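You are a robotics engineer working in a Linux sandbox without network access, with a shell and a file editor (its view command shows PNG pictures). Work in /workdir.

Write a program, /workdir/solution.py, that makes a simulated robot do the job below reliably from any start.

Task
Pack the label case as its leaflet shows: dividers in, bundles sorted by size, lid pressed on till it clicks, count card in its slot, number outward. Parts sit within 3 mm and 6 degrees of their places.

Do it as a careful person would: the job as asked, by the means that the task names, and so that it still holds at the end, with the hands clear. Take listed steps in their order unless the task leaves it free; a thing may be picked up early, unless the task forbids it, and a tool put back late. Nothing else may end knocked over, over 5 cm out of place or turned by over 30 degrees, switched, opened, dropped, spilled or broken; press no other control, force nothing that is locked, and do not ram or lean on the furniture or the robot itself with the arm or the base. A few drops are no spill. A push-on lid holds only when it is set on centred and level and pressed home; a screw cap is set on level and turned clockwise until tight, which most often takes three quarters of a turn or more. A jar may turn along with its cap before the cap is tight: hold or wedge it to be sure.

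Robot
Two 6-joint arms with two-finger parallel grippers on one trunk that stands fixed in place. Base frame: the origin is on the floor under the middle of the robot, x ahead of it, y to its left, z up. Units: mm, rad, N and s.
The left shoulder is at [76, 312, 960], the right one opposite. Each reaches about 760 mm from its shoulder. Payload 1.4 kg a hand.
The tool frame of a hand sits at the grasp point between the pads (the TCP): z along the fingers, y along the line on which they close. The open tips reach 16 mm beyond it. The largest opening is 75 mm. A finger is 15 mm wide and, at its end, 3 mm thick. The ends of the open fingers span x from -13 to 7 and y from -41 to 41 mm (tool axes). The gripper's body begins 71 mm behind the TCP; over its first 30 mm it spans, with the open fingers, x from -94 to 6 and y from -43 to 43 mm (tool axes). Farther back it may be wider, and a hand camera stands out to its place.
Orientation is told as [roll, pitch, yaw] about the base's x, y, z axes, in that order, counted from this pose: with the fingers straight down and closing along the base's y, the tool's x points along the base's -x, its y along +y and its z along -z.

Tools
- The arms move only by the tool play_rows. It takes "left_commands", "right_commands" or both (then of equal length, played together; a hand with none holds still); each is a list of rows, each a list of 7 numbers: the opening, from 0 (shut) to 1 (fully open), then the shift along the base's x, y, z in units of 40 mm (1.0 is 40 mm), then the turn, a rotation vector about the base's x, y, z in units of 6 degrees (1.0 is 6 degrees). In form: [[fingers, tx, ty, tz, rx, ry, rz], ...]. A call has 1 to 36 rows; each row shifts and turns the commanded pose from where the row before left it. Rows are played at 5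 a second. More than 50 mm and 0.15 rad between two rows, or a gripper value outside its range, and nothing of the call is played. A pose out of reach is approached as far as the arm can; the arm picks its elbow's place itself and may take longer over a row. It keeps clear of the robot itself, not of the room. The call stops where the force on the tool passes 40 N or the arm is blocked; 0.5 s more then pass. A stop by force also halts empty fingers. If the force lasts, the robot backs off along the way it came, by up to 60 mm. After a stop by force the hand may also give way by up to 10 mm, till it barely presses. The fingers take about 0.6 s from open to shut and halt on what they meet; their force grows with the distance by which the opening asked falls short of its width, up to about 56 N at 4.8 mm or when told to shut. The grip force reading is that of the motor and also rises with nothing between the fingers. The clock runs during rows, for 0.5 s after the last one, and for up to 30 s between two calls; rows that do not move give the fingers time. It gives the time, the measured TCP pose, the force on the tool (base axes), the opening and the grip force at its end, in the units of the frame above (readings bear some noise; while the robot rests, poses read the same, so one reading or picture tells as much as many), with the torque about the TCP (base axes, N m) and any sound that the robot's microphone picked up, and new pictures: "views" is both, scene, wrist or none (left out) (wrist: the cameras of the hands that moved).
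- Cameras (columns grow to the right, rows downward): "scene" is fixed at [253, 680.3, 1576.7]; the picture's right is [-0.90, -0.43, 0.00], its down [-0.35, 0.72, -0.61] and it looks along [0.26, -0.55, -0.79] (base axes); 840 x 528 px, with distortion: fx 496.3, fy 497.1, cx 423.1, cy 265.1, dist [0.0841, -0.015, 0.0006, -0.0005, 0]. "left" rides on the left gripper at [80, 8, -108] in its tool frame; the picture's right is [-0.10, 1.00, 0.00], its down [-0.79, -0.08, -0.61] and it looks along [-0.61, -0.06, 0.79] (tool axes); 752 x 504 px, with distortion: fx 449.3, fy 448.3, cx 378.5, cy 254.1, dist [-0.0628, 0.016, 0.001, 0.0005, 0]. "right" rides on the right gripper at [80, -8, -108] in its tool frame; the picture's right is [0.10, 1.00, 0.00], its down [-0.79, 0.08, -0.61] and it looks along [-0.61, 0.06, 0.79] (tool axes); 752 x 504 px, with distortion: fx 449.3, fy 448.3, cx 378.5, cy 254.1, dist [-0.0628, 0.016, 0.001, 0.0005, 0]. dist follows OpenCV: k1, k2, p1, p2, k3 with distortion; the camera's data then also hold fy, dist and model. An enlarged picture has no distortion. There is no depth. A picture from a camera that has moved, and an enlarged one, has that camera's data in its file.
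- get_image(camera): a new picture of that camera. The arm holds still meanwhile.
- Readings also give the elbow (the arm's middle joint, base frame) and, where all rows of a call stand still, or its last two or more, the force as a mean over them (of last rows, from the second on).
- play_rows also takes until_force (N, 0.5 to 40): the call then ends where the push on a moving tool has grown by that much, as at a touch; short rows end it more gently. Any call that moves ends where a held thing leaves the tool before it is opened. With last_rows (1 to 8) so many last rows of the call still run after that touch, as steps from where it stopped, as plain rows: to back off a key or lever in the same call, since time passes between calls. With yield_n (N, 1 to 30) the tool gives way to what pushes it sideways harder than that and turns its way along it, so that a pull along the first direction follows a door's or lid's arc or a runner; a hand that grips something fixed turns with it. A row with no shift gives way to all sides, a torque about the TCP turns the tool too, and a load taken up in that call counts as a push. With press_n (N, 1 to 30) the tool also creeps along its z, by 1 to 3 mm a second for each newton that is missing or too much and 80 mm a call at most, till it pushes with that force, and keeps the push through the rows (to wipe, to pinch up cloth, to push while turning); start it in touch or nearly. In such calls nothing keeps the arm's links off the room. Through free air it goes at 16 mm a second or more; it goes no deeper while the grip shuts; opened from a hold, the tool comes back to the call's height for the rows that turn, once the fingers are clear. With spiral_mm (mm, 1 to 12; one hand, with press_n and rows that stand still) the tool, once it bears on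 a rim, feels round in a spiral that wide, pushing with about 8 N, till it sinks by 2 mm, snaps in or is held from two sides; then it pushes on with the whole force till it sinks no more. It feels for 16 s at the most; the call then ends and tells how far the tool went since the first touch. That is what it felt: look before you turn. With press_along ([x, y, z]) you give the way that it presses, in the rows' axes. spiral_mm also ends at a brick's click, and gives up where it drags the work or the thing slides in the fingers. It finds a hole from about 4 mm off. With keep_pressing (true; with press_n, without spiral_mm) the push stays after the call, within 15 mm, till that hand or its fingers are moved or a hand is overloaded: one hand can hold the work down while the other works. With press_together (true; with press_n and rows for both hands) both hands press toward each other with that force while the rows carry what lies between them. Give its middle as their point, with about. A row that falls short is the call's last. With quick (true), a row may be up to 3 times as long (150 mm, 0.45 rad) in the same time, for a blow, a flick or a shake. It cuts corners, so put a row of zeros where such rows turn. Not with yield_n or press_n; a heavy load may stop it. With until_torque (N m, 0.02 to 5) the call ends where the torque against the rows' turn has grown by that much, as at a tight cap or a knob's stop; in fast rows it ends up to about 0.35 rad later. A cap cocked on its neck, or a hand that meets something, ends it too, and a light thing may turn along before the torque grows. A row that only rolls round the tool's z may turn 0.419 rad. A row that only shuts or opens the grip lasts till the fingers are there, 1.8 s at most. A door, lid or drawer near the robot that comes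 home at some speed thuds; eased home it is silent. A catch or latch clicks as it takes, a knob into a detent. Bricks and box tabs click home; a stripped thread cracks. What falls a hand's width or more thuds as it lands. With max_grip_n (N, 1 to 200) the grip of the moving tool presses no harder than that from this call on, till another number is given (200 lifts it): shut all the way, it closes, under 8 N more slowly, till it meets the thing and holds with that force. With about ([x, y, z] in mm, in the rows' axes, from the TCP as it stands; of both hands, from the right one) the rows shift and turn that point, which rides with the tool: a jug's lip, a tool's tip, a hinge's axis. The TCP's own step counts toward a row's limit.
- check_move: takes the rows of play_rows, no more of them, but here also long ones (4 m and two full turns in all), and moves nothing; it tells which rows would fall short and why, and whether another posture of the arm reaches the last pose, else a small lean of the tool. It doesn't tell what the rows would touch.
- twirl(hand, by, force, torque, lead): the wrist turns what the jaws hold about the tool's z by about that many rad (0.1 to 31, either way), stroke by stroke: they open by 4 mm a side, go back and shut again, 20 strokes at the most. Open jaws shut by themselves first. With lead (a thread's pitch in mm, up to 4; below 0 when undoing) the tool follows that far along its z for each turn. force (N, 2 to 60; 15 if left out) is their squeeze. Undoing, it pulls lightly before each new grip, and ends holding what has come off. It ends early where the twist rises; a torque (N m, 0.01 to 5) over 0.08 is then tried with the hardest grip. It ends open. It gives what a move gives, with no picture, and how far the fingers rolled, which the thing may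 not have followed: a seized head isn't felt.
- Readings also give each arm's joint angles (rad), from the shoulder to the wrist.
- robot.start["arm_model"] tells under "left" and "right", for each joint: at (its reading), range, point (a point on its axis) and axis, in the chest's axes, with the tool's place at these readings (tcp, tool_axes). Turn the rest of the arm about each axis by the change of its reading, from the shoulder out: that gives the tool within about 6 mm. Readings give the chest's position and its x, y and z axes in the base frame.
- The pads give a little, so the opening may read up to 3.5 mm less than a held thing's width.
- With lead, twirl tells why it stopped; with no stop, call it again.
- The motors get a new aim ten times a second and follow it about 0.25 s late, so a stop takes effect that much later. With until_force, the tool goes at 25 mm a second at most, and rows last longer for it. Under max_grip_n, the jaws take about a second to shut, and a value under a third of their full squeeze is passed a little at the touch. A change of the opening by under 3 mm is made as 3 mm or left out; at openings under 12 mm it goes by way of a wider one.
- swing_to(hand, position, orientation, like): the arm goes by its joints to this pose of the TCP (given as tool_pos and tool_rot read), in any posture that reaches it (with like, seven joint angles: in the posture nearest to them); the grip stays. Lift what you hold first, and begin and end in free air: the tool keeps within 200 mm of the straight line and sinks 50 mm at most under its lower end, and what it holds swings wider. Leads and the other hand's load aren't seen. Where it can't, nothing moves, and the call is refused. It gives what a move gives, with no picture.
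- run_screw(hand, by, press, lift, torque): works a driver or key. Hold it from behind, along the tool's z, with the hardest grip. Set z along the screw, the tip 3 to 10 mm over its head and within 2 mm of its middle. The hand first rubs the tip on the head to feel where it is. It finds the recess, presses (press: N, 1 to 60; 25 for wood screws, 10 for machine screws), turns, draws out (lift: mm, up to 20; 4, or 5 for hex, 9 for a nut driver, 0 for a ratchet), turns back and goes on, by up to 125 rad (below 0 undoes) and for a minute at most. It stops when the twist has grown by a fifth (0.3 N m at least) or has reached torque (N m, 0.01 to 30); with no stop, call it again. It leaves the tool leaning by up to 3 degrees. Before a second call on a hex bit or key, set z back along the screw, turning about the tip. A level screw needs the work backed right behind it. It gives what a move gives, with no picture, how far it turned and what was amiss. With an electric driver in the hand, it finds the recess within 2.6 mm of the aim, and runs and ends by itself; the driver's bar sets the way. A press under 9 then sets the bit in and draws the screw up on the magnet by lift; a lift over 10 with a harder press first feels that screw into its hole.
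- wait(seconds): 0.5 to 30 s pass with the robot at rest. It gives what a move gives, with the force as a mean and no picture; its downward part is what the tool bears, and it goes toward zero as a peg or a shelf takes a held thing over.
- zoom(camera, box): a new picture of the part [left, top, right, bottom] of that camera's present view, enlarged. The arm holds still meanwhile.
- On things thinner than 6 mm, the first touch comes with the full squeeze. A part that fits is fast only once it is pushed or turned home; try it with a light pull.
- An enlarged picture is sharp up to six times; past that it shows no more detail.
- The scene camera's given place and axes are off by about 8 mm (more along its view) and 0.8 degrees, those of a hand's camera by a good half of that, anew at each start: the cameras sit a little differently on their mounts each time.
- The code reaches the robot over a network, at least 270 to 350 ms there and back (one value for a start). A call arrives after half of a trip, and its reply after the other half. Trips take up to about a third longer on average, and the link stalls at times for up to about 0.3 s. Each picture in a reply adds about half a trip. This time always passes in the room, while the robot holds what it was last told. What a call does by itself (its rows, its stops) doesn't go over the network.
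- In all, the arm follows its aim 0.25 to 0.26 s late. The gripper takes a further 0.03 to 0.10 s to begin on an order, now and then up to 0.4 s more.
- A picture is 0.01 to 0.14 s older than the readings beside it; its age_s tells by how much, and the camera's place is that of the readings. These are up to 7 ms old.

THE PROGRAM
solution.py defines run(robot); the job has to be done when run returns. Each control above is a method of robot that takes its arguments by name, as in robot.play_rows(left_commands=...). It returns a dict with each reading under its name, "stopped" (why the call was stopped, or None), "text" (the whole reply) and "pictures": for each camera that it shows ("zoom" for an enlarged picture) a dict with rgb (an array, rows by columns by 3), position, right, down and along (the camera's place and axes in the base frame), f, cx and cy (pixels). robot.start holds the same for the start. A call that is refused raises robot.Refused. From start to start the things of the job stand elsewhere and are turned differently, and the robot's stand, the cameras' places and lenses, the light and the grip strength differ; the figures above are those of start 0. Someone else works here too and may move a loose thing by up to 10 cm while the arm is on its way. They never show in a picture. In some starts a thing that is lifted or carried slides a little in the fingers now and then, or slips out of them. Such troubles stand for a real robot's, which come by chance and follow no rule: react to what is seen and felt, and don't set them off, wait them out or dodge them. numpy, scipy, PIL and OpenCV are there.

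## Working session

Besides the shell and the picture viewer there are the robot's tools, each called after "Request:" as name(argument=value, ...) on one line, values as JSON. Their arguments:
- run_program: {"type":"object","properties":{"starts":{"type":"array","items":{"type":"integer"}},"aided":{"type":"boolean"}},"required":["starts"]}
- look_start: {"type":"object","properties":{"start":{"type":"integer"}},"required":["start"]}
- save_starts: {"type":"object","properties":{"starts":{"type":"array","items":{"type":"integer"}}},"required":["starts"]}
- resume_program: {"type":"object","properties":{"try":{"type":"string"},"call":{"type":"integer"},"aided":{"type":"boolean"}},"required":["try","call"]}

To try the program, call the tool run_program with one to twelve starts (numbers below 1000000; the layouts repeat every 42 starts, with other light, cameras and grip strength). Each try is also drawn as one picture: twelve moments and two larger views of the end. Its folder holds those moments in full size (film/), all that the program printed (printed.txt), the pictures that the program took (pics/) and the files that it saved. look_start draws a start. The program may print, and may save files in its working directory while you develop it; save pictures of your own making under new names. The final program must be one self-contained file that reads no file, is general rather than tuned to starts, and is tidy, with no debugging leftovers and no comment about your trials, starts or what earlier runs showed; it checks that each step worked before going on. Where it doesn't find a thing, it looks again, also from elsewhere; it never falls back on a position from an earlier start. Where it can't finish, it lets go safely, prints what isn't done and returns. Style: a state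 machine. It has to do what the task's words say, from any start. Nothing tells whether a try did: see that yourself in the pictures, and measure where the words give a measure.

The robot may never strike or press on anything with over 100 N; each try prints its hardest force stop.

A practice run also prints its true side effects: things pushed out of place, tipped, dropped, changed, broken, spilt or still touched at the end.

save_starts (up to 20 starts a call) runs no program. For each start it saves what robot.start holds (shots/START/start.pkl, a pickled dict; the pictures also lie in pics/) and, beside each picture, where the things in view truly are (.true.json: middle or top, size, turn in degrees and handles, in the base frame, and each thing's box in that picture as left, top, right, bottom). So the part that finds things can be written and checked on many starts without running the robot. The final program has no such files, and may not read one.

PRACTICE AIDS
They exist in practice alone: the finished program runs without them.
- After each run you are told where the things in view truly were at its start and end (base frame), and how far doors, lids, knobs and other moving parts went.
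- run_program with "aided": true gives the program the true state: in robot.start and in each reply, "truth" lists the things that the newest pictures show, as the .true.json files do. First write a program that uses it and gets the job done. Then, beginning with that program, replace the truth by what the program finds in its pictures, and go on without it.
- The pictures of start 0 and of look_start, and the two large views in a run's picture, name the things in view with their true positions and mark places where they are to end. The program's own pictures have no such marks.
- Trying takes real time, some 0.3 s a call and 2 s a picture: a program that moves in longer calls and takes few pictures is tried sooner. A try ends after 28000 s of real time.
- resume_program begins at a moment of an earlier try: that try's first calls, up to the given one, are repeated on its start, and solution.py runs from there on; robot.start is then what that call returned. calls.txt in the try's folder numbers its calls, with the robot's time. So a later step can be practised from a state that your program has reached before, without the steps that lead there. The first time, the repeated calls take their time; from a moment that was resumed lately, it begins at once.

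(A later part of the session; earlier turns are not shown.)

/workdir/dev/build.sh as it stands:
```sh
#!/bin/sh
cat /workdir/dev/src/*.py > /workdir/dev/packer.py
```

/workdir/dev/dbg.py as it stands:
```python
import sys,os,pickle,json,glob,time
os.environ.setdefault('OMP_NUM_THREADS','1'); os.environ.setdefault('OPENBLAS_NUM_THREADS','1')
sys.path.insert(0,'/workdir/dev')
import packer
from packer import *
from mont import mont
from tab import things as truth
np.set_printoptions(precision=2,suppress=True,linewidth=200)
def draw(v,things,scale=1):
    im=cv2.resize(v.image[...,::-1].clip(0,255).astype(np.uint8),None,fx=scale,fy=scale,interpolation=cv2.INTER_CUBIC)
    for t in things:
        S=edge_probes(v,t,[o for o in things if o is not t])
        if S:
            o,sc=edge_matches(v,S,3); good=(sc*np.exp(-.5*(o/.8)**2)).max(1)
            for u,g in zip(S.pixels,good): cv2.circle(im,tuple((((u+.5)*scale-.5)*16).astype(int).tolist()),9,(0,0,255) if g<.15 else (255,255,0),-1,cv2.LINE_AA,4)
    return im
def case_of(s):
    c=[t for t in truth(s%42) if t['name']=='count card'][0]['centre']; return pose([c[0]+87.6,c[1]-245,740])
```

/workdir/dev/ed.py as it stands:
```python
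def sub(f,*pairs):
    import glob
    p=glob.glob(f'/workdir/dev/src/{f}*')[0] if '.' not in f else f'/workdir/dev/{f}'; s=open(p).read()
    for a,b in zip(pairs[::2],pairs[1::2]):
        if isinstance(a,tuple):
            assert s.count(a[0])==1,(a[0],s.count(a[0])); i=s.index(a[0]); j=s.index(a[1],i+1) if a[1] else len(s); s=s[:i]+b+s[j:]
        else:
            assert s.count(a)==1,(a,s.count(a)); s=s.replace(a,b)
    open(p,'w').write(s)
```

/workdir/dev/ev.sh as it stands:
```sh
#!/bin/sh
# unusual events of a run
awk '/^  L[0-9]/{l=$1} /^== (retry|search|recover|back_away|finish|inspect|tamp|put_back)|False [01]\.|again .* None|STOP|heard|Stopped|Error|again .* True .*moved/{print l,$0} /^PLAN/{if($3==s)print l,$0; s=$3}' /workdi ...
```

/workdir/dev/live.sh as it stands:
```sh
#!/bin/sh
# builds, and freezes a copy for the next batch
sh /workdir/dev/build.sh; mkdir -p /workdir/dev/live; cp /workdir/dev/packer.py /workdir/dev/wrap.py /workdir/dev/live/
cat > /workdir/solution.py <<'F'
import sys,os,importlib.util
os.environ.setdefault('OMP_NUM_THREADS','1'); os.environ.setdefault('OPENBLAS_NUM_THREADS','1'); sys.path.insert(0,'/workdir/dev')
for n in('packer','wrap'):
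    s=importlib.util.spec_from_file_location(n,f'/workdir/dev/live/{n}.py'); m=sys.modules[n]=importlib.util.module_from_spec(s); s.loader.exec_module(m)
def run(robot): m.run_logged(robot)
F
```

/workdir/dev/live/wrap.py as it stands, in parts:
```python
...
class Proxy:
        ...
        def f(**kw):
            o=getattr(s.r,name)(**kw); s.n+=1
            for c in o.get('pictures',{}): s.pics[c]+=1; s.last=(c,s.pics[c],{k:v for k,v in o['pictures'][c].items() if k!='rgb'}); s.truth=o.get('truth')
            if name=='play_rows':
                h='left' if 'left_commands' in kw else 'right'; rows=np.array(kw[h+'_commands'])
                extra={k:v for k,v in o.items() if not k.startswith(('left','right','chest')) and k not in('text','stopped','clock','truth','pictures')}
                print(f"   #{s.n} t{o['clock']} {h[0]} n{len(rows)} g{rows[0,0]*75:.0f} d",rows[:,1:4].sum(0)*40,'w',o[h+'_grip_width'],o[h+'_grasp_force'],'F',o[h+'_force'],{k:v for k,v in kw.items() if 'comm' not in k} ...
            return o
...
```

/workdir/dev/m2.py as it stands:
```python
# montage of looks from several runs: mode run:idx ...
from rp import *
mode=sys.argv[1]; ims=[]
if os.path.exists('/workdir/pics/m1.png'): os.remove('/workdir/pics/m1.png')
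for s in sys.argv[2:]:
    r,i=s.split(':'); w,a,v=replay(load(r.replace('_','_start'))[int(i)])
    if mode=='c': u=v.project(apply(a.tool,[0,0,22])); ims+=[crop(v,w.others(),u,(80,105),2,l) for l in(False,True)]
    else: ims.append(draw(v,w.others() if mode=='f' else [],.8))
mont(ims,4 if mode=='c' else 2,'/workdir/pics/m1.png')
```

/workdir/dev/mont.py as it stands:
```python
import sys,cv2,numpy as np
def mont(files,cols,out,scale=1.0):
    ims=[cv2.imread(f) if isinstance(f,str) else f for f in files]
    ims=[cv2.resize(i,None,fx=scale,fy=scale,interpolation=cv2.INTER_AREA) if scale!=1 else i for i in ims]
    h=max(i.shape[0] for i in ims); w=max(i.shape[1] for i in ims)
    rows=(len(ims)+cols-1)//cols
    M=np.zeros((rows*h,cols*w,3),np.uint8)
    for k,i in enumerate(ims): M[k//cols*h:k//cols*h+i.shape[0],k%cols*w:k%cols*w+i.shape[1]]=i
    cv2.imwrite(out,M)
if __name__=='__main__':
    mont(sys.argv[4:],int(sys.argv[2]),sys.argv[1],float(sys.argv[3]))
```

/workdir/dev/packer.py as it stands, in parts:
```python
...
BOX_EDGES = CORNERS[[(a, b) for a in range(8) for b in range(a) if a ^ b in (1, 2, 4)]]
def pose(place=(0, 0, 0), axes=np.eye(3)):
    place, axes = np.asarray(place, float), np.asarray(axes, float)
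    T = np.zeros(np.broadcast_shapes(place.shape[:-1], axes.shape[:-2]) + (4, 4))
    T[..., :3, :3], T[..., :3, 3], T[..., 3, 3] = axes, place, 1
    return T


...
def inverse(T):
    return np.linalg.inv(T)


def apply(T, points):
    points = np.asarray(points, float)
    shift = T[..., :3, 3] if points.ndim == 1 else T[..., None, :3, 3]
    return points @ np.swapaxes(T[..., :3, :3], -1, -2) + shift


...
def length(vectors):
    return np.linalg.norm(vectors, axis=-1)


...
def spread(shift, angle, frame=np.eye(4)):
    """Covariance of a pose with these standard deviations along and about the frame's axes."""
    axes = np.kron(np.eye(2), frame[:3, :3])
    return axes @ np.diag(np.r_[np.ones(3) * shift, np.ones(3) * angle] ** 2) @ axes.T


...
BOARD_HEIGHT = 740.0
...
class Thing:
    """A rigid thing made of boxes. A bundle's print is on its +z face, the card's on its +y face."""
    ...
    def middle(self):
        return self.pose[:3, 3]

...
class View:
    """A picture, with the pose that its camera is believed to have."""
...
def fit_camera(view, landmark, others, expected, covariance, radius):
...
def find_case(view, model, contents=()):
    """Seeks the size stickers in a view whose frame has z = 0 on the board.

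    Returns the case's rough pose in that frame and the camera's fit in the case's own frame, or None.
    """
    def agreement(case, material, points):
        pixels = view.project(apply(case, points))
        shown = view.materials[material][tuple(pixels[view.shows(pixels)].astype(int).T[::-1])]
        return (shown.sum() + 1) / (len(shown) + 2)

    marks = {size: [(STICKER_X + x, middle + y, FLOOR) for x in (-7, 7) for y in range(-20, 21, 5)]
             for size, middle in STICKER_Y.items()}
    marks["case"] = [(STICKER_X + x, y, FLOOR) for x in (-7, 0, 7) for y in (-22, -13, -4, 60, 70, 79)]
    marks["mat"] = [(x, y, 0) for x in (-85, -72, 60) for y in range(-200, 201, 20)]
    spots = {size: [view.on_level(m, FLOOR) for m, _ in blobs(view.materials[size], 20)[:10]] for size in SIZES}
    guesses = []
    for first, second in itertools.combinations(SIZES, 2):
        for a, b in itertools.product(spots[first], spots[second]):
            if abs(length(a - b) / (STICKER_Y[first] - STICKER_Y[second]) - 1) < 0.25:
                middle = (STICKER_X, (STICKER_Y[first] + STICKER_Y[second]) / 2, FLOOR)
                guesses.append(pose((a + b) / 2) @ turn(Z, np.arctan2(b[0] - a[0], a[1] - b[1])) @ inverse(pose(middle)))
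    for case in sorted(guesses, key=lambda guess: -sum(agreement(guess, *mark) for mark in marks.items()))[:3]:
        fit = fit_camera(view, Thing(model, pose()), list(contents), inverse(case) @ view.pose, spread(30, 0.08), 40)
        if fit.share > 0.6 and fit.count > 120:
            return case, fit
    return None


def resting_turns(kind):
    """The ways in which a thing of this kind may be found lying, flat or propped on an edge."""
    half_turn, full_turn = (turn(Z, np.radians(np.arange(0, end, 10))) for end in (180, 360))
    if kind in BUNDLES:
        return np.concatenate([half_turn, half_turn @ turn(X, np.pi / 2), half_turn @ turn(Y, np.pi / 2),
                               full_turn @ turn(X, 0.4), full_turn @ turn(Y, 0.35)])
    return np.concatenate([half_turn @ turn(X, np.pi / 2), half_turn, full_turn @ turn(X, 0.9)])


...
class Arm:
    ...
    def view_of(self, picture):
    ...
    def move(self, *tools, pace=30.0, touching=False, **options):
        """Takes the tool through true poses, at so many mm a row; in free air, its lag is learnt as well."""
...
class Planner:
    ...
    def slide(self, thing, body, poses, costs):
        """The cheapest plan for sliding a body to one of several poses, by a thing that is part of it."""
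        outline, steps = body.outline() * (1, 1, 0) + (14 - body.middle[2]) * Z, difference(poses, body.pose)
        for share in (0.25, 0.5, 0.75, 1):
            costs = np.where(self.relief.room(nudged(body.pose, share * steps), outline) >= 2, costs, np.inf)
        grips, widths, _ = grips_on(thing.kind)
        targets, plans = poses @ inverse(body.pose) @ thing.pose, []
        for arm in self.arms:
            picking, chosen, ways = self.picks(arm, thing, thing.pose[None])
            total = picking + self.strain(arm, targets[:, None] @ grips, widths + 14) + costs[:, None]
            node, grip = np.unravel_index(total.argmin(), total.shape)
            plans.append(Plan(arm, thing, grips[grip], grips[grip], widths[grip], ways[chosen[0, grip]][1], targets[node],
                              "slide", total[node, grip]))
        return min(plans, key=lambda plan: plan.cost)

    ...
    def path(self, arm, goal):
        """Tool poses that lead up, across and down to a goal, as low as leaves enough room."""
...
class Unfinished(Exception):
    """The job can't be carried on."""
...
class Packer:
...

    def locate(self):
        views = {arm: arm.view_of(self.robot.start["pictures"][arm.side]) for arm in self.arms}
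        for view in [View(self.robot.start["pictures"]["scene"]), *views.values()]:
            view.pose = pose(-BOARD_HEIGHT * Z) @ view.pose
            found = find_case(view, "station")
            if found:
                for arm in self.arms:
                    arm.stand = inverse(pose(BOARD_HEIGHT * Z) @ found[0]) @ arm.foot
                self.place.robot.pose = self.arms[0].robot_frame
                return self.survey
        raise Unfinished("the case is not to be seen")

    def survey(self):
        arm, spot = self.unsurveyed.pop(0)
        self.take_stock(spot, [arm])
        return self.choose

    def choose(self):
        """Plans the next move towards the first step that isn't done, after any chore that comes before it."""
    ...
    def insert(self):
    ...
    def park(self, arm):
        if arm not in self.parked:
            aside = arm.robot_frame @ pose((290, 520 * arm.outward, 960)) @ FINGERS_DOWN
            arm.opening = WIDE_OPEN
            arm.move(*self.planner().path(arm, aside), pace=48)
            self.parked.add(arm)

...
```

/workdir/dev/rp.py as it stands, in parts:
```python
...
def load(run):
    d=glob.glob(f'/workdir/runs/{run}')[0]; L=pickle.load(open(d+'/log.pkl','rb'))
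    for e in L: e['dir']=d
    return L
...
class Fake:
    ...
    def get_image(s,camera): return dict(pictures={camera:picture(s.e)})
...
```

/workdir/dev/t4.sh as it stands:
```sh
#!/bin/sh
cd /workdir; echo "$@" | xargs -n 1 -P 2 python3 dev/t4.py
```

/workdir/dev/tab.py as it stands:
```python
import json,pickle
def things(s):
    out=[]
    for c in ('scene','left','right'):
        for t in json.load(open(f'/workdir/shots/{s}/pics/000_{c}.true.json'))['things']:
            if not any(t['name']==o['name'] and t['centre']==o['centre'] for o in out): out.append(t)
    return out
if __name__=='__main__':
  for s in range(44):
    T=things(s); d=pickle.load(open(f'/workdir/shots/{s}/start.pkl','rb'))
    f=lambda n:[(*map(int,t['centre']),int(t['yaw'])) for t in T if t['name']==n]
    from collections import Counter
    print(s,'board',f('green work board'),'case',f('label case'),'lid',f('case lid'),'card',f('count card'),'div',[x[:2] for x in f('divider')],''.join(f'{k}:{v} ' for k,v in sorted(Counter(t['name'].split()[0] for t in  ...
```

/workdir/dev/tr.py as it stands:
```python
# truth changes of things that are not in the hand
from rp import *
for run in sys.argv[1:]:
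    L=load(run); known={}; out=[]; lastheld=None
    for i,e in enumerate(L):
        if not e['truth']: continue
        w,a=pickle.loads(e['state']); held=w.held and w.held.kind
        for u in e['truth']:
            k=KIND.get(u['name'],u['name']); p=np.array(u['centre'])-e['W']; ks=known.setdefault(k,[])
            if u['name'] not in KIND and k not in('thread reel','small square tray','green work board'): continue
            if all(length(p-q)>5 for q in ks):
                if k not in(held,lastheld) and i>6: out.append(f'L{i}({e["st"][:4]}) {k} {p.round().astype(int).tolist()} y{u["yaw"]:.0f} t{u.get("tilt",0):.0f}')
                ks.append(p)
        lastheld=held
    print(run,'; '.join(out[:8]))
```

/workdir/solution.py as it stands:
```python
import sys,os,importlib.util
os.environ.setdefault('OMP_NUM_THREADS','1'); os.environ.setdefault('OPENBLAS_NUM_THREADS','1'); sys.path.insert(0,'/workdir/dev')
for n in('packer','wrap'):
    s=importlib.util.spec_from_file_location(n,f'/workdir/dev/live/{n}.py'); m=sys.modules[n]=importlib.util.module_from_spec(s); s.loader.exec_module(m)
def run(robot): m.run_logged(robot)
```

```bash
cd /workdir/dev; cat > /tmp/e.py <<'E'
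from ed import sub
sub('20','ends = BOX_EDGES * self.half','ends = apply(self.frames[0], BOX_EDGES * self.half)')
sub('60','(14 - body.middle[2])','(10 - body.middle[2])','range(-30, 121, 30)','range(-30, 61, 30)')
E
python3 -c "exec(open('/tmp/e.py').read())"; cd ..; sh dev/live.sh; cat > dev/f2.py <<'E'
from dbg import *
for s in (6,8,9,17,22,23,31,39):
    st=pickle.load(open(f'shots/{s}/start.pkl','rb')); o=[]
    for c in('scene','left','right'):
        v=View(st['pictures'][c]); v.pose=pose(-740*Z)@v.pose; f=find_case(v,'station'); o.append(f and ((f[0][:2,3]-case_of(s)[:2,3]).round(),round(f[1].share,2)))
    print(s,o)
E
python3 dev/f2.py;  sh dev/t4.sh 2 30 32 35 25 0 12 19
```

```text
6 [None, None, None]
8 [None, None, None]
9 [None, (array([-39.,  13.]), 0.65), (array([-0., -2.]), 0.61)]
17 [(array([25., 39.]), 0.66), (array([8., 1.]), 0.64), (array([28., 19.]), 0.61)]
22 [None, (array([ 6., -5.]), 0.64), (array([-11.,   1.]), 0.78)]
23 [None, None, (array([-6., 13.]), 0.63)]
31 [None, None, None]
39 [None, None, None]
30 535,-100: [lid R6 -155,-10,0] [case L36 -57,60,0] d=L27s6R36 d=L27s16 x2=L24 x2=R48 x3=L30 x3=R30 x3=R27s6 x4=R21 x4=R21 x4=R18 x4=R15 l=R27 [turn R27 -90,30,-20] c=L27t4 [home R33 0,-0,0] 8s
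2 535,-100: [lid R6 -146,-10,0] [case L39 -51,60,0] d=L27s6R39 d=L27s16 x2=L27 x2=R48 x3=L30 x3=R33 x3=R10R27 x4=R24 x4=R21 x4=R18 x4=R30s6 l=R27 [turn R30 -90,30,-20] c=L27t4 [home R33 0,-0,0] 15s
32 535,-100: [lid R6 -164,-8,0] [case L39 -69,60,0] d=L24s6R33 d=L24s16 x2=L21 x2=R45 x3=L27 x3=R27 x3=R24 x4=R21 x4=R18 x4=R15 x4=R12 l=R24 [turn R24 -90,30,-20] c=L27t4 [home R33 0,-0,0] 9s
25 535,-50: [lid R12 -146,-30,0] [case L33 -51,60,0] d=L30s6t4 d=L21s16 x2=L21 x2=R46t14L18 x3=L24 x3=R39 x3=R36 x4=R30 x4=R27 x4=R24 x4=R21 l=L33 [turn L33 -90,30,-20] c=L24 [home R39 0,-0,0] 13s
35 535,-100: [lid R6 -155,0,0] [case L36 -57,60,0] d=L27s6R36 d=L27s16 x2=L24 x2=R48 x3=L30 x3=R30 x3=R0R27 x4=R21 x4=R21 x4=R18 x4=R20R15 l=R27 [turn R27 -90,30,-20] c=L27t4 [home R33 0,-0,0] 22s
0 535,0: [lid L18 -155,-30,0] [case L30 -45,30,0] d=L30s6t4 d=L21s16 x2=L21 x2=L51 x3=L24 x3=L36 x3=R39s6 x4=R33 x4=R36 x4=R27 x4=R21 l=L30 [turn L30 -120,60,0] c=L18 [home L45 0,0,0] 7s
19 485,-100: [lid R0 -164,-20,0] [case L27 -54,40,0] d=L30t4 d=L21s6 x2=L18 x2=R33 x3=R21 x3=R18 x3=R27s6 x4=R9 x4=R9 x4=R6 x4=R3 l=R15 c=R36s6 [home R24 0,0,0] 4s
12 585,50: [lid L21 -159,-33,2] [case L36 -63,50,0] d=L30s16 d=L39eL24s16 x2=L24 x2=L36 x3=L24 x3=R46t14L51 x3=#FAIL# x4=L33 x4=L36 x4=R0R42 x4=R36s6 l=L30 [turn L30 -90,60,-10] c=L15s6 [home L51 0,0,0] 35s
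```

```bash
cd /workdir; cat > dev/f3.py <<'E'
from dbg import *
fc=packer.fit_camera
for s in map(int,sys.argv[1:]):
    st=pickle.load(open(f'shots/{s}/start.pkl','rb')); line=f'{s}'
    for c in('scene','left','right'):
        v=View(st['pictures'][c]); v.pose=pose(-740*Z)@v.pose; line+=' |'+c[0]
        def f(view,l,o,exp,*a):
            global line
            r=fc(view,l,o,exp,*a); g=v.pose@inverse(exp); line+=f' {length(g[:2,3]-case_of(s)[:2,3]):.0f}:{r.share:.2f}/{r.count}'; return r
        packer.fit_camera=f; find_case(v,'station')
    print(line)
E
python3 dev/f3.py 6 8 9 17 22 23 31 39; python3 -c "
import sys; sys.path.insert(0,'dev')
from dbg import *
mont([cv2.resize(cv2.imread(f'shots/{s}/pics/000_{c}.png'),(420,270)) for s in (6,8) for c in('scene','left','right')],3,'pics/m1.png')"
```

```text
6 |s 25:0.51/947 339:0.05/541 131:0.06/902 |l 38:0.47/1301 32:0.47/1301 325:0.04/623 |r 13:0.58/1132 25:0.58/1132 23:0.58/1132
8 |s 14:0.55/985 358:0.03/639 304:0.06/578 |l 24:0.54/1165 30:0.54/1165 228:0.03/1164 |r 247:0.06/691 300:0.05/1395
9 |s 14:0.47/950 14:0.47/950 14:0.48/950 |l 41:0.65/1045 |r 2:0.61/1303
17 |s 47:0.66/738 |l 9:0.64/1161 |r 34:0.61/1021
22 |s 21:0.51/852 284:0.15/539 190:0.18/896 |l 8:0.64/1158 |r 11:0.78/860
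23 |s 8:0.43/725 245:0.15/630 847:0.09/432 |l 15:0.57/1150 19:0.57/1150 22:0.57/1150 |r 15:0.63/860
31 |s 30:0.57/956 267:0.05/838 322:0.04/758 |l 35:0.50/1218 42:0.50/1217 282:0.05/771 |r 23:0.53/1227 11:0.54/1227 246:0.09/913
39 |s 283:0.05/458 230:0.07/559 862:0.20/296 |l 19:0.53/1206 231:0.04/588 285:0.04/977 |r 50:0.55/1052 298:0.04/943 201:0.03/921
```

View /workdir/pics/m1.png

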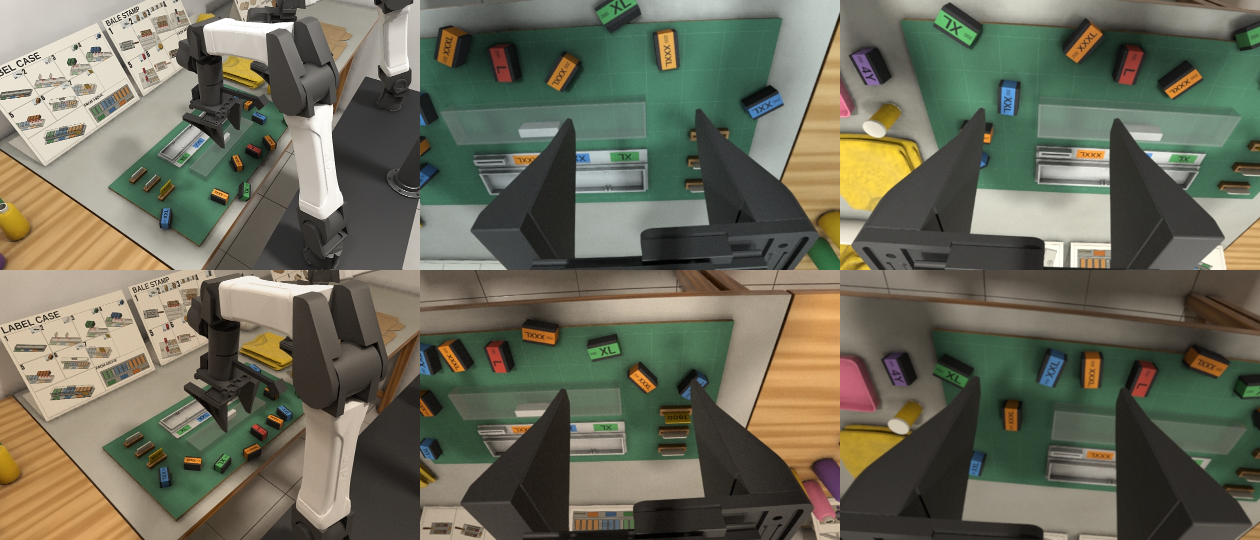

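```bash
cd /workdir/dev; cat > /tmp/e.py <<'E'
from ed import sub
sub('30',('    for case in sorted(guesses','def resting_turns'),'''    guesses.sort(key=lambda case: -sum(agreement(case, *mark) for mark in marks.items()))
    found = [(case, fit_camera(view, Thing(model, pose()), list(contents), inverse(case) @ view.pose, spread(30, 0.08), 40))
             for case in guesses[:3]]
    return max((f for f in found if f[1].share > 0.5 and f[1].count > 120), key=lambda f: f[1].share, default=None)


''')
sub('70',('    def locate(self):','    def survey'),'''    def locate(self):
        """Finds the station roughly; if no camera shows it, the hands move apart and the cameras look again."""
        pictures = self.robot.start["pictures"]
        for _ in range(3):
            for view in [View(pictures["scene"])] + [arm.view_of(pictures[arm.side]) for arm in self.arms]:
                view.pose = pose(-BOARD_HEIGHT * Z) @ view.pose
                found = find_case(view, "station")
                if found:
                    for arm in self.arms:
                        arm.stand = inverse(pose(BOARD_HEIGHT * Z) @ found[0]) @ arm.foot
                    self.place.robot.pose = self.arms[0].robot_frame
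                    return self.survey
            for arm in self.arms:
                arm.move(pose((25, 60 * arm.outward, 0)) @ arm.tool)
            pictures = {name: self.robot.get_image(camera=name)["pictures"][name] for name in pictures}
        raise Unfinished("the case is not to be seen")

''','''        for arm in self.arms:
            self.park(arm)
        left''','''        for arm in self.arms * bool(self.arm):
            self.park(arm)
        left''')
E
python3 -c "exec(open('/tmp/e.py').read())"; cd ..; sh dev/live.sh
```

```text
(no output)
```

Request:
run_program(starts=[42,44,47,67,76,95], aided=true)

```text
start 42: the program ran to its end; ended at 734 s after 518 calls; force stops 0; side effects: none; picture: runs/019_start42/film.png
truly, at the start (base frame, mm): divider middle [650.0, 245.0, 753.0], turned 0.0 degrees; divider middle [595.0, 245.0, 753.0], turned 0.0 degrees; xxl label bundle middle [423.0, 282.0, 752.0], turned -73.0 degrees; xxxl label bundle middle [402.0, 175.0, 752.0], turned -83.0 degrees; xl label bundle middle [388.0, 116.0, 752.0], turned -27.0 degrees; xxxl label bundle middle [414.0, 19.0, 752.0], turned 25.0 degrees; xxxl label bundle middle [419.0, -89.0, 752.0], turned 157.0 degrees; xxl label bundle middle [408.0, -175.0, 752.0], turned -99.0 degrees; xl label bundle middle [374.0, -314.0, 752.0], turned 36.0 degrees; xxxl label bundle middle [531.0, -212.0, 752.0], turned -127.0 degrees; xxl label bundle middle [592.0, -223.0, 752.0], turned 14.0 degrees; count card middle [540.0, 245.0, 760.0], turned -90.0 degrees; case lid middle [500.0, 0.0, 764.0], turned -90.0 degrees; l label bundle middle [408.0, -35.0, 752.0], turned -94.0 degrees; green work board middle [535.0, 0.0, 740.0], turned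 -90.0 degrees; spare label bundle middle [435.0, -378.0, 742.0], turned -84.0 degrees
truly, at the end (base frame, mm): divider middle [625.0, 77.0, 757.0], turned -89.0 degrees; divider middle [626.0, -20.0, 757.0], turned 91.0 degrees; xxl label bundle middle [625.0, 57.0, 756.0], turned -90.0 degrees; xxxl label bundle middle [626.0, -39.0, 756.0], turned -89.0 degrees; xl label bundle middle [626.0, 96.0, 756.0], turned 90.0 degrees; xxxl label bundle middle [626.0, -97.0, 756.0], turned -89.0 degrees; xxxl label bundle middle [626.0, -125.0, 756.0], turned 90.0 degrees; xxl label bundle middle [625.0, 29.0, 756.0], turned -89.0 degrees; xl label bundle middle [624.0, 124.0, 756.0], turned 90.0 degrees; xxxl label bundle middle [626.0, -69.0, 756.0], turned -89.0 degrees; xxl label bundle middle [625.0, 0.0, 756.0], turned 91.0 degrees; count card middle [576.0, -117.0, 764.0], turned -89.0 degrees; case lid middle [626.0, 0.0, 773.0], turned -90.0 degrees; small square tray middle [470.0, -490.0, 741.0], turned -90.0 degrees; spare label bundle middle [435.0, -378.0, 742.0], turned -84.0 degrees; thread reel middle [515.0, -380.0, 757.0], turned 90.0 degrees
The case is packed. [1, 2, 1, 1, 1, 1, 1, 1, 1, 1, 1, 1, 1]

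start 44: the program ran to its end; ended at 796 s after 526 calls; force stops 0; side effects: none; picture: runs/019_start44/film.png
truly, at the start (base frame, mm): divider middle [650.0, 145.0, 753.0], turned 0.0 degrees; divider middle [595.0, 145.0, 753.0], turned 0.0 degrees; xxl label bundle middle [374.0, 145.0, 752.0], turned -111.0 degrees; xxxl label bundle middle [475.0, 106.0, 752.0], turned 75.0 degrees; xl label bundle middle [376.0, 11.0, 752.0], turned 166.0 degrees; xxxl label bundle middle [423.0, -71.0, 752.0], turned -119.0 degrees; xxxl label bundle middle [371.0, -205.0, 752.0], turned 7.0 degrees; xxl label bundle middle [435.0, -262.0, 752.0], turned -168.0 degrees; xl label bundle middle [381.0, -408.0, 752.0], turned -102.0 degrees; xxxl label bundle middle [493.0, -312.0, 752.0], turned -142.0 degrees; xxl label bundle middle [560.0, -304.0, 752.0], turned 26.0 degrees; count card middle [540.0, 145.0, 760.0], turned -90.0 degrees; case lid middle [500.0, -100.0, 764.0], turned -90.0 degrees; l label bundle middle [408.0, -135.0, 752.0], turned -94.0 degrees; square mast middle [647.0, 560.0, 840.0], turned -90.0 degrees; green work board middle [535.0, -100.0, 740.0], turned -90.0 degrees
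truly, at the end (base frame, mm): divider middle [578.0, 36.0, 757.0], turned -89.0 degrees; divider middle [579.0, -61.0, 757.0], turned 90.0 degrees; xxl label bundle middle [579.0, 17.0, 756.0], turned -89.0 degrees; xxxl label bundle middle [579.0, -165.0, 756.0], turned 90.0 degrees; xl label bundle middle [578.0, 56.0, 756.0], turned -91.0 degrees; xxxl label bundle middle [579.0, -137.0, 756.0], turned -90.0 degrees; xxxl label bundle middle [579.0, -80.0, 756.0], turned -90.0 degrees; xxl label bundle middle [578.0, -41.0, 756.0], turned -90.0 degrees; xl label bundle middle [579.0, 85.0, 756.0], turned -91.0 degrees; xxxl label bundle middle [579.0, -109.0, 756.0], turned -90.0 degrees; xxl label bundle middle [578.0, -11.0, 756.0], turned 90.0 degrees; count card middle [540.0, 131.0, 770.0], turned -90.0 degrees; case lid middle [579.0, -41.0, 773.0], turned -90.0 degrees; spare label bundle middle [435.0, -478.0, 742.0], turned -84.0 degrees; small square tray middle [470.0, -590.0, 741.0], turned -90.0 degrees; thread reel middle [515.0, -480.0, 757.0], turned 90.0 degrees
Not done: card [2, 2, 1, 1, 2, 1, 2, 1, 1, 1, 1, 1, 15]

start 47: the program ran to its end; ended at 154 s after 72 calls; force stops 0; side effects: none; picture: runs/019_start47/film.png
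truly, at the start (base frame, mm): divider middle [700.0, 345.0, 753.0], turned 0.0 degrees; divider middle [645.0, 345.0, 753.0], turned 0.0 degrees; xxl label bundle middle [446.0, 384.0, 752.0], turned -52.0 degrees; xxxl label bundle middle [442.0, 262.0, 752.0], turned 94.0 degrees; xl label bundle middle [458.0, 205.0, 752.0], turned -85.0 degrees; xxxl label bundle middle [444.0, 142.0, 752.0], turned -177.0 degrees; xxxl label bundle middle [452.0, -5.0, 752.0], turned -83.0 degrees; xxl label bundle middle [428.0, -92.0, 752.0], turned 102.0 degrees; xl label bundle middle [480.0, -206.0, 752.0], turned -122.0 degrees; xxxl label bundle middle [510.0, -119.0, 752.0], turned 120.0 degrees; xxl label bundle middle [643.0, -141.0, 752.0], turned 92.0 degrees; count card middle [590.0, 345.0, 760.0], turned -90.0 degrees; case lid middle [550.0, 100.0, 764.0], turned -90.0 degrees; small square tray middle [520.0, -390.0, 741.0], turned -90.0 degrees; spare label bundle middle [485.0, -278.0, 742.0], turned -84.0 degrees; thread reel middle [565.0, -280.0, 757.0], turned 90.0 degrees
truly, at the end (base frame, mm): divider middle [700.0, 345.0, 753.0], turned 0.0 degrees; divider middle [645.0, 345.0, 753.0], turned 0.0 degrees; xxl label bundle middle [446.0, 384.0, 752.0], turned -52.0 degrees; xxxl label bundle middle [442.0, 262.0, 752.0], turned 94.0 degrees; xl label bundle middle [457.0, 205.0, 752.0], turned -86.0 degrees; xxxl label bundle middle [444.0, 142.0, 752.0], turned -177.0 degrees; xxxl label bundle middle [452.0, -5.0, 752.0], turned -83.0 degrees; xxl label bundle middle [428.0, -92.0, 752.0], turned 102.0 degrees; xl label bundle middle [480.0, -206.0, 752.0], turned -122.0 degrees; xxxl label bundle middle [510.0, -119.0, 752.0], turned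 120.0 degrees; xxl label bundle middle [643.0, -141.0, 752.0], turned 92.0 degrees; count card middle [590.0, 345.0, 760.0], turned -90.0 degrees; case lid middle [513.0, 70.0, 764.0], turned -90.0 degrees; small square tray middle [520.0, -390.0, 741.0], turned -90.0 degrees; spare label bundle middle [485.0, -278.0, 742.0], turned -84.0 degrees; thread reel middle [565.0, -280.0, 757.0], turned 90.0 degrees
Not done: divider, divider, xl, xl, xxl, xxl, xxl, xxxl, xxxl, xxxl, xxxl, lid, card [15, 0, 0, 0, 0, 0, 0, 0, 0, 0, 0, 0, 0]

start 67: the program ran to its end; ended at 767 s after 488 calls; force stops 0; side effects: none; picture: runs/019_start67/film.png
truly, at the start (base frame, mm): divider middle [650.0, 195.0, 753.0], turned 0.0 degrees; divider middle [595.0, 195.0, 753.0], turned 0.0 degrees; xxl label bundle middle [350.0, 215.0, 746.0], turned 163.0 degrees; xxxl label bundle middle [402.0, 125.0, 752.0], turned -83.0 degrees; xl label bundle middle [408.0, 55.0, 752.0], turned -85.0 degrees; xxxl label bundle middle [389.0, -21.0, 752.0], turned 138.0 degrees; xxxl label bundle middle [422.0, -150.0, 752.0], turned 70.0 degrees; xxl label bundle middle [372.0, -234.0, 752.0], turned 158.0 degrees; xl label bundle middle [467.0, -393.0, 744.0], turned 100.0 degrees; xxxl label bundle middle [480.0, -276.0, 752.0], turned 109.0 degrees; xxl label bundle middle [579.0, -301.0, 752.0], turned -70.0 degrees; count card middle [540.0, 195.0, 760.0], turned -90.0 degrees; case lid middle [500.0, -50.0, 764.0], turned -90.0 degrees; l label bundle middle [408.0, -85.0, 752.0], turned -94.0 degrees; green work board middle [535.0, -50.0, 740.0], turned -90.0 degrees; spare label bundle middle [435.0, -428.0, 742.0], turned -84.0 degrees
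truly, at the end (base frame, mm): divider middle [623.0, 30.0, 757.0], turned 90.0 degrees; divider middle [623.0, -66.0, 757.0], turned 90.0 degrees; xxl label bundle middle [623.0, 10.0, 756.0], turned 90.0 degrees; xxxl label bundle middle [623.0, -86.0, 756.0], turned -90.0 degrees; xl label bundle middle [624.0, 50.0, 756.0], turned -90.0 degrees; xxxl label bundle middle [623.0, -115.0, 756.0], turned 90.0 degrees; xxxl label bundle middle [624.0, -171.0, 756.0], turned 90.0 degrees; xxl label bundle middle [623.0, -18.0, 756.0], turned 90.0 degrees; xl label bundle middle [623.0, 78.0, 756.0], turned 90.0 degrees; xxxl label bundle middle [623.0, -143.0, 756.0], turned 90.0 degrees; xxl label bundle middle [623.0, -46.0, 756.0], turned -90.0 degrees; count card middle [572.0, -163.0, 764.0], turned -90.0 degrees; case lid middle [623.0, -46.0, 773.0], turned -90.0 degrees; spare label bundle middle [435.0, -428.0, 742.0], turned -84.0 degrees; small square tray middle [470.0, -540.0, 741.0], turned -90.0 degrees; thread reel middle [515.0, -430.0, 757.0], turned 90.0 degrees
/workdir/dev/live/packer.py:1229: UserWarning: Gimbal lock detected. Setting third angle to zero since it is not possible to uniquely determine all angles.
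  state = state()
The case is packed. [1, 1, 1, 4, 1, 1, 1, 1, 1, 1, 1, 1, 1]

start 76: the program ran to its end; ended at 833 s after 524 calls; force stops 0; side effects: none; picture: runs/019_start76/film.png
truly, at the start (base frame, mm): divider middle [650.0, 345.0, 753.0], turned 0.0 degrees; divider middle [595.0, 345.0, 753.0], turned 0.0 degrees; xxl label bundle middle [410.0, 413.0, 752.0], turned -140.0 degrees; xxxl label bundle middle [402.0, 275.0, 752.0], turned -83.0 degrees; xl label bundle middle [371.0, 196.0, 752.0], turned -65.0 degrees; xxxl label bundle middle [423.0, 135.0, 752.0], turned 29.0 degrees; xxxl label bundle middle [394.0, 9.0, 752.0], turned 19.0 degrees; xxl label bundle middle [404.0, -64.0, 752.0], turned 39.0 degrees; xl label bundle middle [358.0, -162.0, 749.0], turned -73.0 degrees; xxxl label bundle middle [478.0, -103.0, 752.0], turned -18.0 degrees; xxl label bundle middle [614.0, -186.0, 752.0], turned 48.0 degrees; count card middle [540.0, 345.0, 760.0], turned -90.0 degrees; case lid middle [500.0, 100.0, 764.0], turned -90.0 degrees; l label bundle middle [408.0, 65.0, 752.0], turned -94.0 degrees; spare label bundle middle [435.0, -278.0, 742.0], turned -84.0 degrees; thread reel middle [515.0, -280.0, 757.0], turned 90.0 degrees
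truly, at the end (base frame, mm): divider middle [628.0, 176.0, 757.0], turned -90.0 degrees; divider middle [628.0, 80.0, 757.0], turned -91.0 degrees; xxl label bundle middle [627.0, 128.0, 756.0], turned 90.0 degrees; xxxl label bundle middle [628.0, 32.0, 756.0], turned -90.0 degrees; xl label bundle middle [628.0, 196.0, 756.0], turned -90.0 degrees; xxxl label bundle middle [627.0, 60.0, 756.0], turned 90.0 degrees; xxxl label bundle middle [628.0, 3.0, 756.0], turned 90.0 degrees; xxl label bundle middle [628.0, 157.0, 756.0], turned 90.0 degrees; xl label bundle middle [628.0, 226.0, 756.0], turned 90.0 degrees; xxxl label bundle middle [628.0, -25.0, 756.0], turned -90.0 degrees; xxl label bundle middle [627.0, 100.0, 756.0], turned 90.0 degrees; count card middle [576.0, -16.0, 764.0], turned -90.0 degrees; case lid middle [628.0, 100.0, 773.0], turned -90.0 degrees; small square tray middle [470.0, -390.0, 741.0], turned -90.0 degrees; spare label bundle middle [435.0, -278.0, 742.0], turned -84.0 degrees; thread reel middle [515.0, -280.0, 757.0], turned 90.0 degrees
The case is packed. [1, 1, 1, 2, 1, 2, 2, 1, 1, 1, 1, 1, 2]

start 95: the program ran to its end; ended at 842 s after 510 calls; force stops 1, the hardest at 40 N; side effects: none; picture: runs/019_start95/film.png
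truly, at the start (base frame, mm): divider middle [600.0, 245.0, 753.0], turned 0.0 degrees; divider middle [545.0, 245.0, 753.0], turned 0.0 degrees; xxl label bundle middle [360.0, 291.0, 752.0], turned -74.0 degrees; xxxl label bundle middle [324.0, 229.0, 752.0], turned 99.0 degrees; xl label bundle middle [358.0, 105.0, 752.0], turned -85.0 degrees; xxxl label bundle middle [374.0, 13.0, 752.0], turned 100.0 degrees; xxxl label bundle middle [352.0, -105.0, 752.0], turned -83.0 degrees; xxl label bundle middle [368.0, -180.0, 752.0], turned 132.0 degrees; xl label bundle middle [293.0, -255.0, 744.0], turned 164.0 degrees; xxxl label bundle middle [427.0, -200.0, 752.0], turned -12.0 degrees; xxl label bundle middle [546.0, -293.0, 752.0], turned 25.0 degrees; count card middle [490.0, 245.0, 760.0], turned -90.0 degrees; case lid middle [450.0, 0.0, 764.0], turned -90.0 degrees; l label bundle middle [358.0, -35.0, 752.0], turned -94.0 degrees; green work board middle [485.0, 0.0, 740.0], turned -90.0 degrees; label case middle [563.0, 0.0, 748.0], turned -90.0 degrees
truly, at the end (base frame, mm): divider middle [576.0, 76.0, 757.0], turned 90.0 degrees; divider middle [575.0, -20.0, 757.0], turned -90.0 degrees; xxl label bundle middle [575.0, 56.0, 756.0], turned -91.0 degrees; xxxl label bundle middle [574.0, -125.0, 756.0], turned 90.0 degrees; xl label bundle middle [575.0, 96.0, 756.0], turned -90.0 degrees; xxxl label bundle middle [574.0, -97.0, 756.0], turned 90.0 degrees; xxxl label bundle middle [575.0, -69.0, 756.0], turned -90.0 degrees; xxl label bundle middle [575.0, -1.0, 756.0], turned 89.0 degrees; xl label bundle middle [576.0, 125.0, 756.0], turned -90.0 degrees; xxxl label bundle middle [574.0, -40.0, 756.0], turned -90.0 degrees; xxl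 label bundle middle [575.0, 28.0, 756.0], turned 89.0 degrees; count card middle [524.0, -116.0, 764.0], turned -90.0 degrees; case lid middle [575.0, 0.0, 773.0], turned -90.0 degrees; small square tray middle [420.0, -490.0, 741.0], turned -90.0 degrees; spare label bundle middle [385.0, -378.0, 742.0], turned -84.0 degrees; square mast middle [597.0, 660.0, 840.0], turned -90.0 degrees
/workdir/dev/live/packer.py:1229: UserWarning: Gimbal lock detected. Setting third angle to zero since it is not possible to uniquely determine all angles.
  state = state()
The case is packed. [1, 1, 1, 8, 1, 1, 1, 1, 1, 1, 1, 1, 1]
```

```bash
cd /workdir; for s in 44 47; do echo "--- $s"; sh dev/ev.sh 019_start$s 150 | head -32; done; for s in 42 67 76 95; do echo "--- $s"; sh dev/ev.sh 019_start$s 130 | head -24; done
```

```text
--- 44
L10 PLAN step 0 divider at [-33 245 13] left w 2 gap 7 relay cost 9 grip [0 -30 180] skew 6
L17 PLAN step 0 divider at [-51 134 17] right w 2 gap 7 pack cost 2 grip [0 -36 180] skew 0
L29 PLAN step 1 divider at [-50 135 17] left w 2 gap 7 pack cost 2 grip [0 -33 0] skew 0
L58 #218 t362 l n17 g0 d [201 -128 20] w 0 25  STOP  5 (left hand): the held thing left the tool; the commanded pose is now the measured one EXTRA {'s
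L58 == recover #218 
L58 == search #219 
L59 again card False 0.15/48 at [-87 244 20 ] [0 0 90] ERR [0 13 -10 ]
L59 PLAN step 4 xxl at [-217 228 12] left w 27 gap 7 pack cost 3 grip [0 -33 180] skew 0
L80 PLAN step 6 xxl at [-60 -146 12] right w 27 gap 7 pack cost 2 grip [0 -27 180] skew 0
L131 again divider False 0.24/85 at [-48 37 17 ] [0 0 2] ERR [0 -1 -0 ]
L142 == retry #464 
L151 #489 t712 r n15 g0 d [0 0 0] w 55 57  {'press_n': 26, 'press_along': [0, 0, -1]} EXTRA {'heard': 'snap'}
L152 == search #494 
L153 == search #497 
L154 == search #499 
L155 again card False 0.42/31 at [-74 244 9] [50 -3 -120] ERR [13 13 -20]
L155 == search #501 
L156 again card False 0.12/64 at [-73 231 10] [59 -5 -68] ERR [14 1 -19]
L156 == search #503 
L157 == search #505 
L158 == search #507 
L159 == search #509 
L160 again card False 0.20/30 at [-77 243 9] [40 -4 -121] ERR [10 12 -20]
L160 == search #511 
L161 == search #513 
L162 again card False 0.29/34 at [-76 224 10] [55 -11 -80] ERR [11 -6 -19]
L163 == search #517 
L164 again card False 0.00/48 at [-58 245 9] [91 -4 50] ERR [29 14 -20]
L164 == search #519 
L165 == search #521 
L166 again card False 0.26/34 at [-76 225 10] [54 -10 -79] ERR [11 -5 -19]
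L166 == search #523 
--- 47
L10 == search #43 
L11 == search #45 
L12 == search #47 
L13 == search #49 
L14 == search #51 
L15 == search #53 
L16 == search #55 
L17 == search #57 
L18 == search #59 
L19 == search #61 
L20 == search #63 
L21 == search #65 
L22 == search #67 
L23 == search #69 
L24 Stopped: too many tries at the divider
L24 == finish #71 
--- 42
L10 PLAN step 0 divider at [-33 245 13] left w 2 gap 7 pack cost 2 grip [0 -27 180] skew 6
L22 PLAN step 1 divider at [-57 121 17] left w 2 gap 7 pack cost 0 grip [0 -18 0] skew 0
L26 == retry #114 
L142 #452 t618 l n15 g0 d [0 0 0] w 55 55  {'press_n': 26, 'press_along': [0, 0, -1]} EXTRA {'heard': 'snap'}
L147 == retry #481 
L156 == finish #517 
--- 67
L5 again xxxl False 0.28/111 at [-238 29 12] [1 49 -132] ERR [0 0 0]
L10 PLAN step 0 divider at [-33 245 13] left w 2 gap 7 pack cost 5 grip [0 -30 180] skew 6
L24 == retry #92 
L42 PLAN step 3 xl at [-206 -273 14] right w 44 gap 7 relay cost 6 grip [0 -60 -90] skew 0
L47 PLAN step 3 xl at [-170 248 12] left w 27 gap 7 pack cost 1 grip [0 -18 180] skew 0
L134 #429 t664 l n15 g0 d [0 0 0] w 55 58  {'press_n': 26, 'press_along': [0, 0, -1]} EXTRA {'heard': 'snap'}
L147 == finish #487 
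--- 76
L6 PLAN step 0 divider at [-33 245 13] left w 2 gap 7 pack cost 2 grip [0 -33 0] skew 6
L29 PLAN step 3 xl at [-270 -261 9] left w 27 gap 7 pack cost 1 grip [0 -24 180] skew 0
L55 PLAN step 5 xxl at [-167 253 12] left w 27 gap 7 pack cost 2 grip [0 -30 0] skew 0
L73 PLAN step 6 xxl at [-207 -163 12] left w 27 gap 7 pack cost 2 grip [0 -30 180] skew 0
L133 #403 t617 l n15 g0 d [0 0 0] w 55 55  {'press_n': 26, 'press_along': [0, 0, -1]} EXTRA {'heard': 'snap'}
L137 == retry #418 
L139 == retry #423 
L141 == retry #428 
L143 == retry #433 
L147 == retry #442 
L149 == retry #447 
L151 == retry #452 
L153 == retry #457 
L153 == put_back #458 
L156 == retry #467 
L162 == retry #480 
L167 PLAN step 12 card at [-88 244 20] left w 2 gap 7 pack cost 4 grip [0 27 0] skew 0
L173 == finish #523 
--- 95
L6 PLAN step 0 divider at [-33 245 13] left w 2 gap 7 pack cost 2 grip [0 -33 0] skew 0
L31 == search #96 
L38 == search #111 
L43 again xxxl False 0.20/100 at [98 -362 9] [-164 1 -178] ERR [248 -162 -2]
L45 == search #127 
L54 PLAN step 3 xl at [-202 -265 14] left w 44 gap 7 relay cost 6 grip [0 50 -90] skew 0
L59 PLAN step 3 xl at [-166 211 12] left w 27 gap 7 pack cost 1 grip [0 -18 0] skew 0
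L60 #180 t370 l n13 g0 d [162 -87 19] w 0 41  STOP  6 (left hand): the held thing left the tool; the commanded pose is now the mea
L60 == recover #180 
L60 == search #181 
L61 PLAN step 3 xl at [-119 195 12] left w 27 gap 7 pack cost 1 grip [0 -18 180] skew 0
L145 again divider False 0.36/45 at [-0 77 17] [-0 -0 1] ERR [1 0 0 ]
L154 #452 t744 l n15 g0 d [0 0 0] w 55 53  {'press_n': 26, 'press_along': [0, 0, -1]} EXTRA {'heard': 'snap'}
L154 #454 t746 l n2 g61 d [0 0 0] w 64 0  STOP  1 (left hand): the force on the tool passed its limit at 40 N (the readings are fr
L165 == finish #509 
```

```bash
cd /workdir; python3 dev/tr.py 019_start44 019_start95 2>&1 | cut -c1-200| head -20; cat dev/hl.py | head -5; grep -B12 -A3 'held thing left' runs/019_start44/out.txt | sed -E 's/ +/ /g; s/\[ /[/g; s/([0-9]\.[0-9])[0-9]([] ])/\1\2/g' | cut -c1-260;  grep -B8 -A1 'held thing left' runs/019_start95/out.txt | sed -E 's/ +/ /g; s/\[ /[/g; s/([0-9]\.[0-9])[0-9]([] ])/\1\2/g' | cut -c1-260; python3 dev/m2.py f 019_44:58 019_44:59 019_95:60 019_95:61
```

```text
019_start44 L8(slid) lid [-147, -10, 24] y-90 t0; L10(slid) case [-64, 58, 8] y-89 t0; L12(carr) card [-88, 231, 30] y-89 t52; L59(sear) xxl [-218, 228, 12] y-109 t0
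019_start95 L61(sear) xl [-119, 196, 12] y-120 t0; L157(slid) divider [-90, 134, 17] y89 t0; L157(slid) divider [-91, 37, 17] y-90 t0; L157(slid) xxl [-91, 113, 16] y-92 t0; L157(slid) xxxl [-92, -68,
# compact view of the held looks: true place in the tool's axes against the estimate
from rp import *
import re
for run in sys.argv[1].split(','):
    L=load(run); lines={int(m[1]):m[0] for m in re.finditer(r'  L(\d+) .*',open(L[0]['dir']+'/out.txt').read())}; print('--',run)
== approach #209 real 479 cpu 39
 #210 t347.6 r n26 g75 d [-276.2 -621.3 118.5] w 74.9 0.1 F [1.2, -0.9, 0.9] 
 #211 t351.9 l n17 g42 d [87.1 -354.5 -159.4] w 41.8 0.1 F [0.2, 1.6, 0.2] 
 L58 #212 tool [-259.1 247.5 66.5] lag 1.1 case [-53.9 59.7] 0.5 b0.85/291 c0.71/298
 again xxl True 0.90/154 at [-253.4 244.8 11.9] [-0. 0. 159.] moved [0.0 -0.2 -0.0] [-0.1 -0.2 0.1] ERR [0.1 -0.2 -0.1]
== grasp #212 real 490 cpu 40
 #213 t353.8 l n2 g42 d [0.6 -0.4 -10.2 ] w 41.8 0.0 F [-0.6, -0.2, 1.1] 
 #214 t355.4 l n4 g42 d [-0.2 -0.1 -22.0] w 41.8 0.0 F [0.2, -0.3, 1.3] {'until_force': 15} 
 #215 t356.4 l n1 g42 d [-0.0 0.1 -0.4 ] w 41.8 0.1 F [-2.0, 1.0, 0.8] {'until_force': 15} 
 #216 t358.2 l n2 g0 d [0. 0. 0.] w 26.9 33.3 F [-0.1, 0.3, 1.6] {'max_grip_n': 35} 
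 #217 t359.8 l n4 g0 d [-0.6 -0.5 18.2] w 26.9 32.9 F [0.4, 0.7, -2.2] 
== carry #217 real 497 cpu 40
 #218 t362.1 l n17 g0 d [201.7 -128.5 20.3] w 0.0 25.4 F [-0.1, -0.1, -1.2] STOP stopped in row 5 (left hand): the held thing left the tool; the commanded pose is now the measured one EXTRA {'stopped in row 5 (left hand)': 'the held thing left the tool; the co
== recover #218 real 499 cpu 40
 #219 t363.7 l n4 g0 d [0.2 0.0 29.9 ] w 0.0 24.5 F [0.5, 0.9, -1.0] 
== search #219 real 500 cpu 40
 L60 #175 tool [-167.9 212.1 64.2] lag -0.1 case [-1.4 1.2] 0.2 b0.60/440 c0.89/193
 again xl True 0.99/144 at [-165.5 211.2 11.9] [-0. -0. -40.] moved [-0.0 0.0 -0.0] [-0.1 -0.1 0. ] ERR [0. -0.8 -0. ]
== grasp #175 real 496 cpu 71
 #176 t362.8 l n2 g42 d [-0.6 0.9 -8.8] w 41.6 0.1 F [-0.8, -0.2, 1.4] 
 #177 t364.5 l n4 g42 d [-0.1 -0.0 -22.4] w 41.6 0.1 F [-0.5, 0.2, 0.1] {'until_force': 15} 
 #178 t366.4 l n2 g0 d [0. 0. 0.] w 26.9 32.2 F [-0.1, -0.4, 1.0] {'max_grip_n': 35} 
 #179 t368.0 l n4 g0 d [-0.5 -0.0 18.7] w 26.9 32.2 F [3.0, -0.5, -2.7] 
== carry #179 real 504 cpu 71
 #180 t370.5 l n13 g0 d [162.8 -87.5 19.4] w 0.0 41.0 F [2.1, -0.7, -0.5] STOP stopped in row 6 (left hand): the held thing left the tool; the commanded pose is now the measured one EXTRA {'stopped in row 6 (left hand)': 'the held thing left the tool; the comm
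== recover #180 real 506 cpu 71
```

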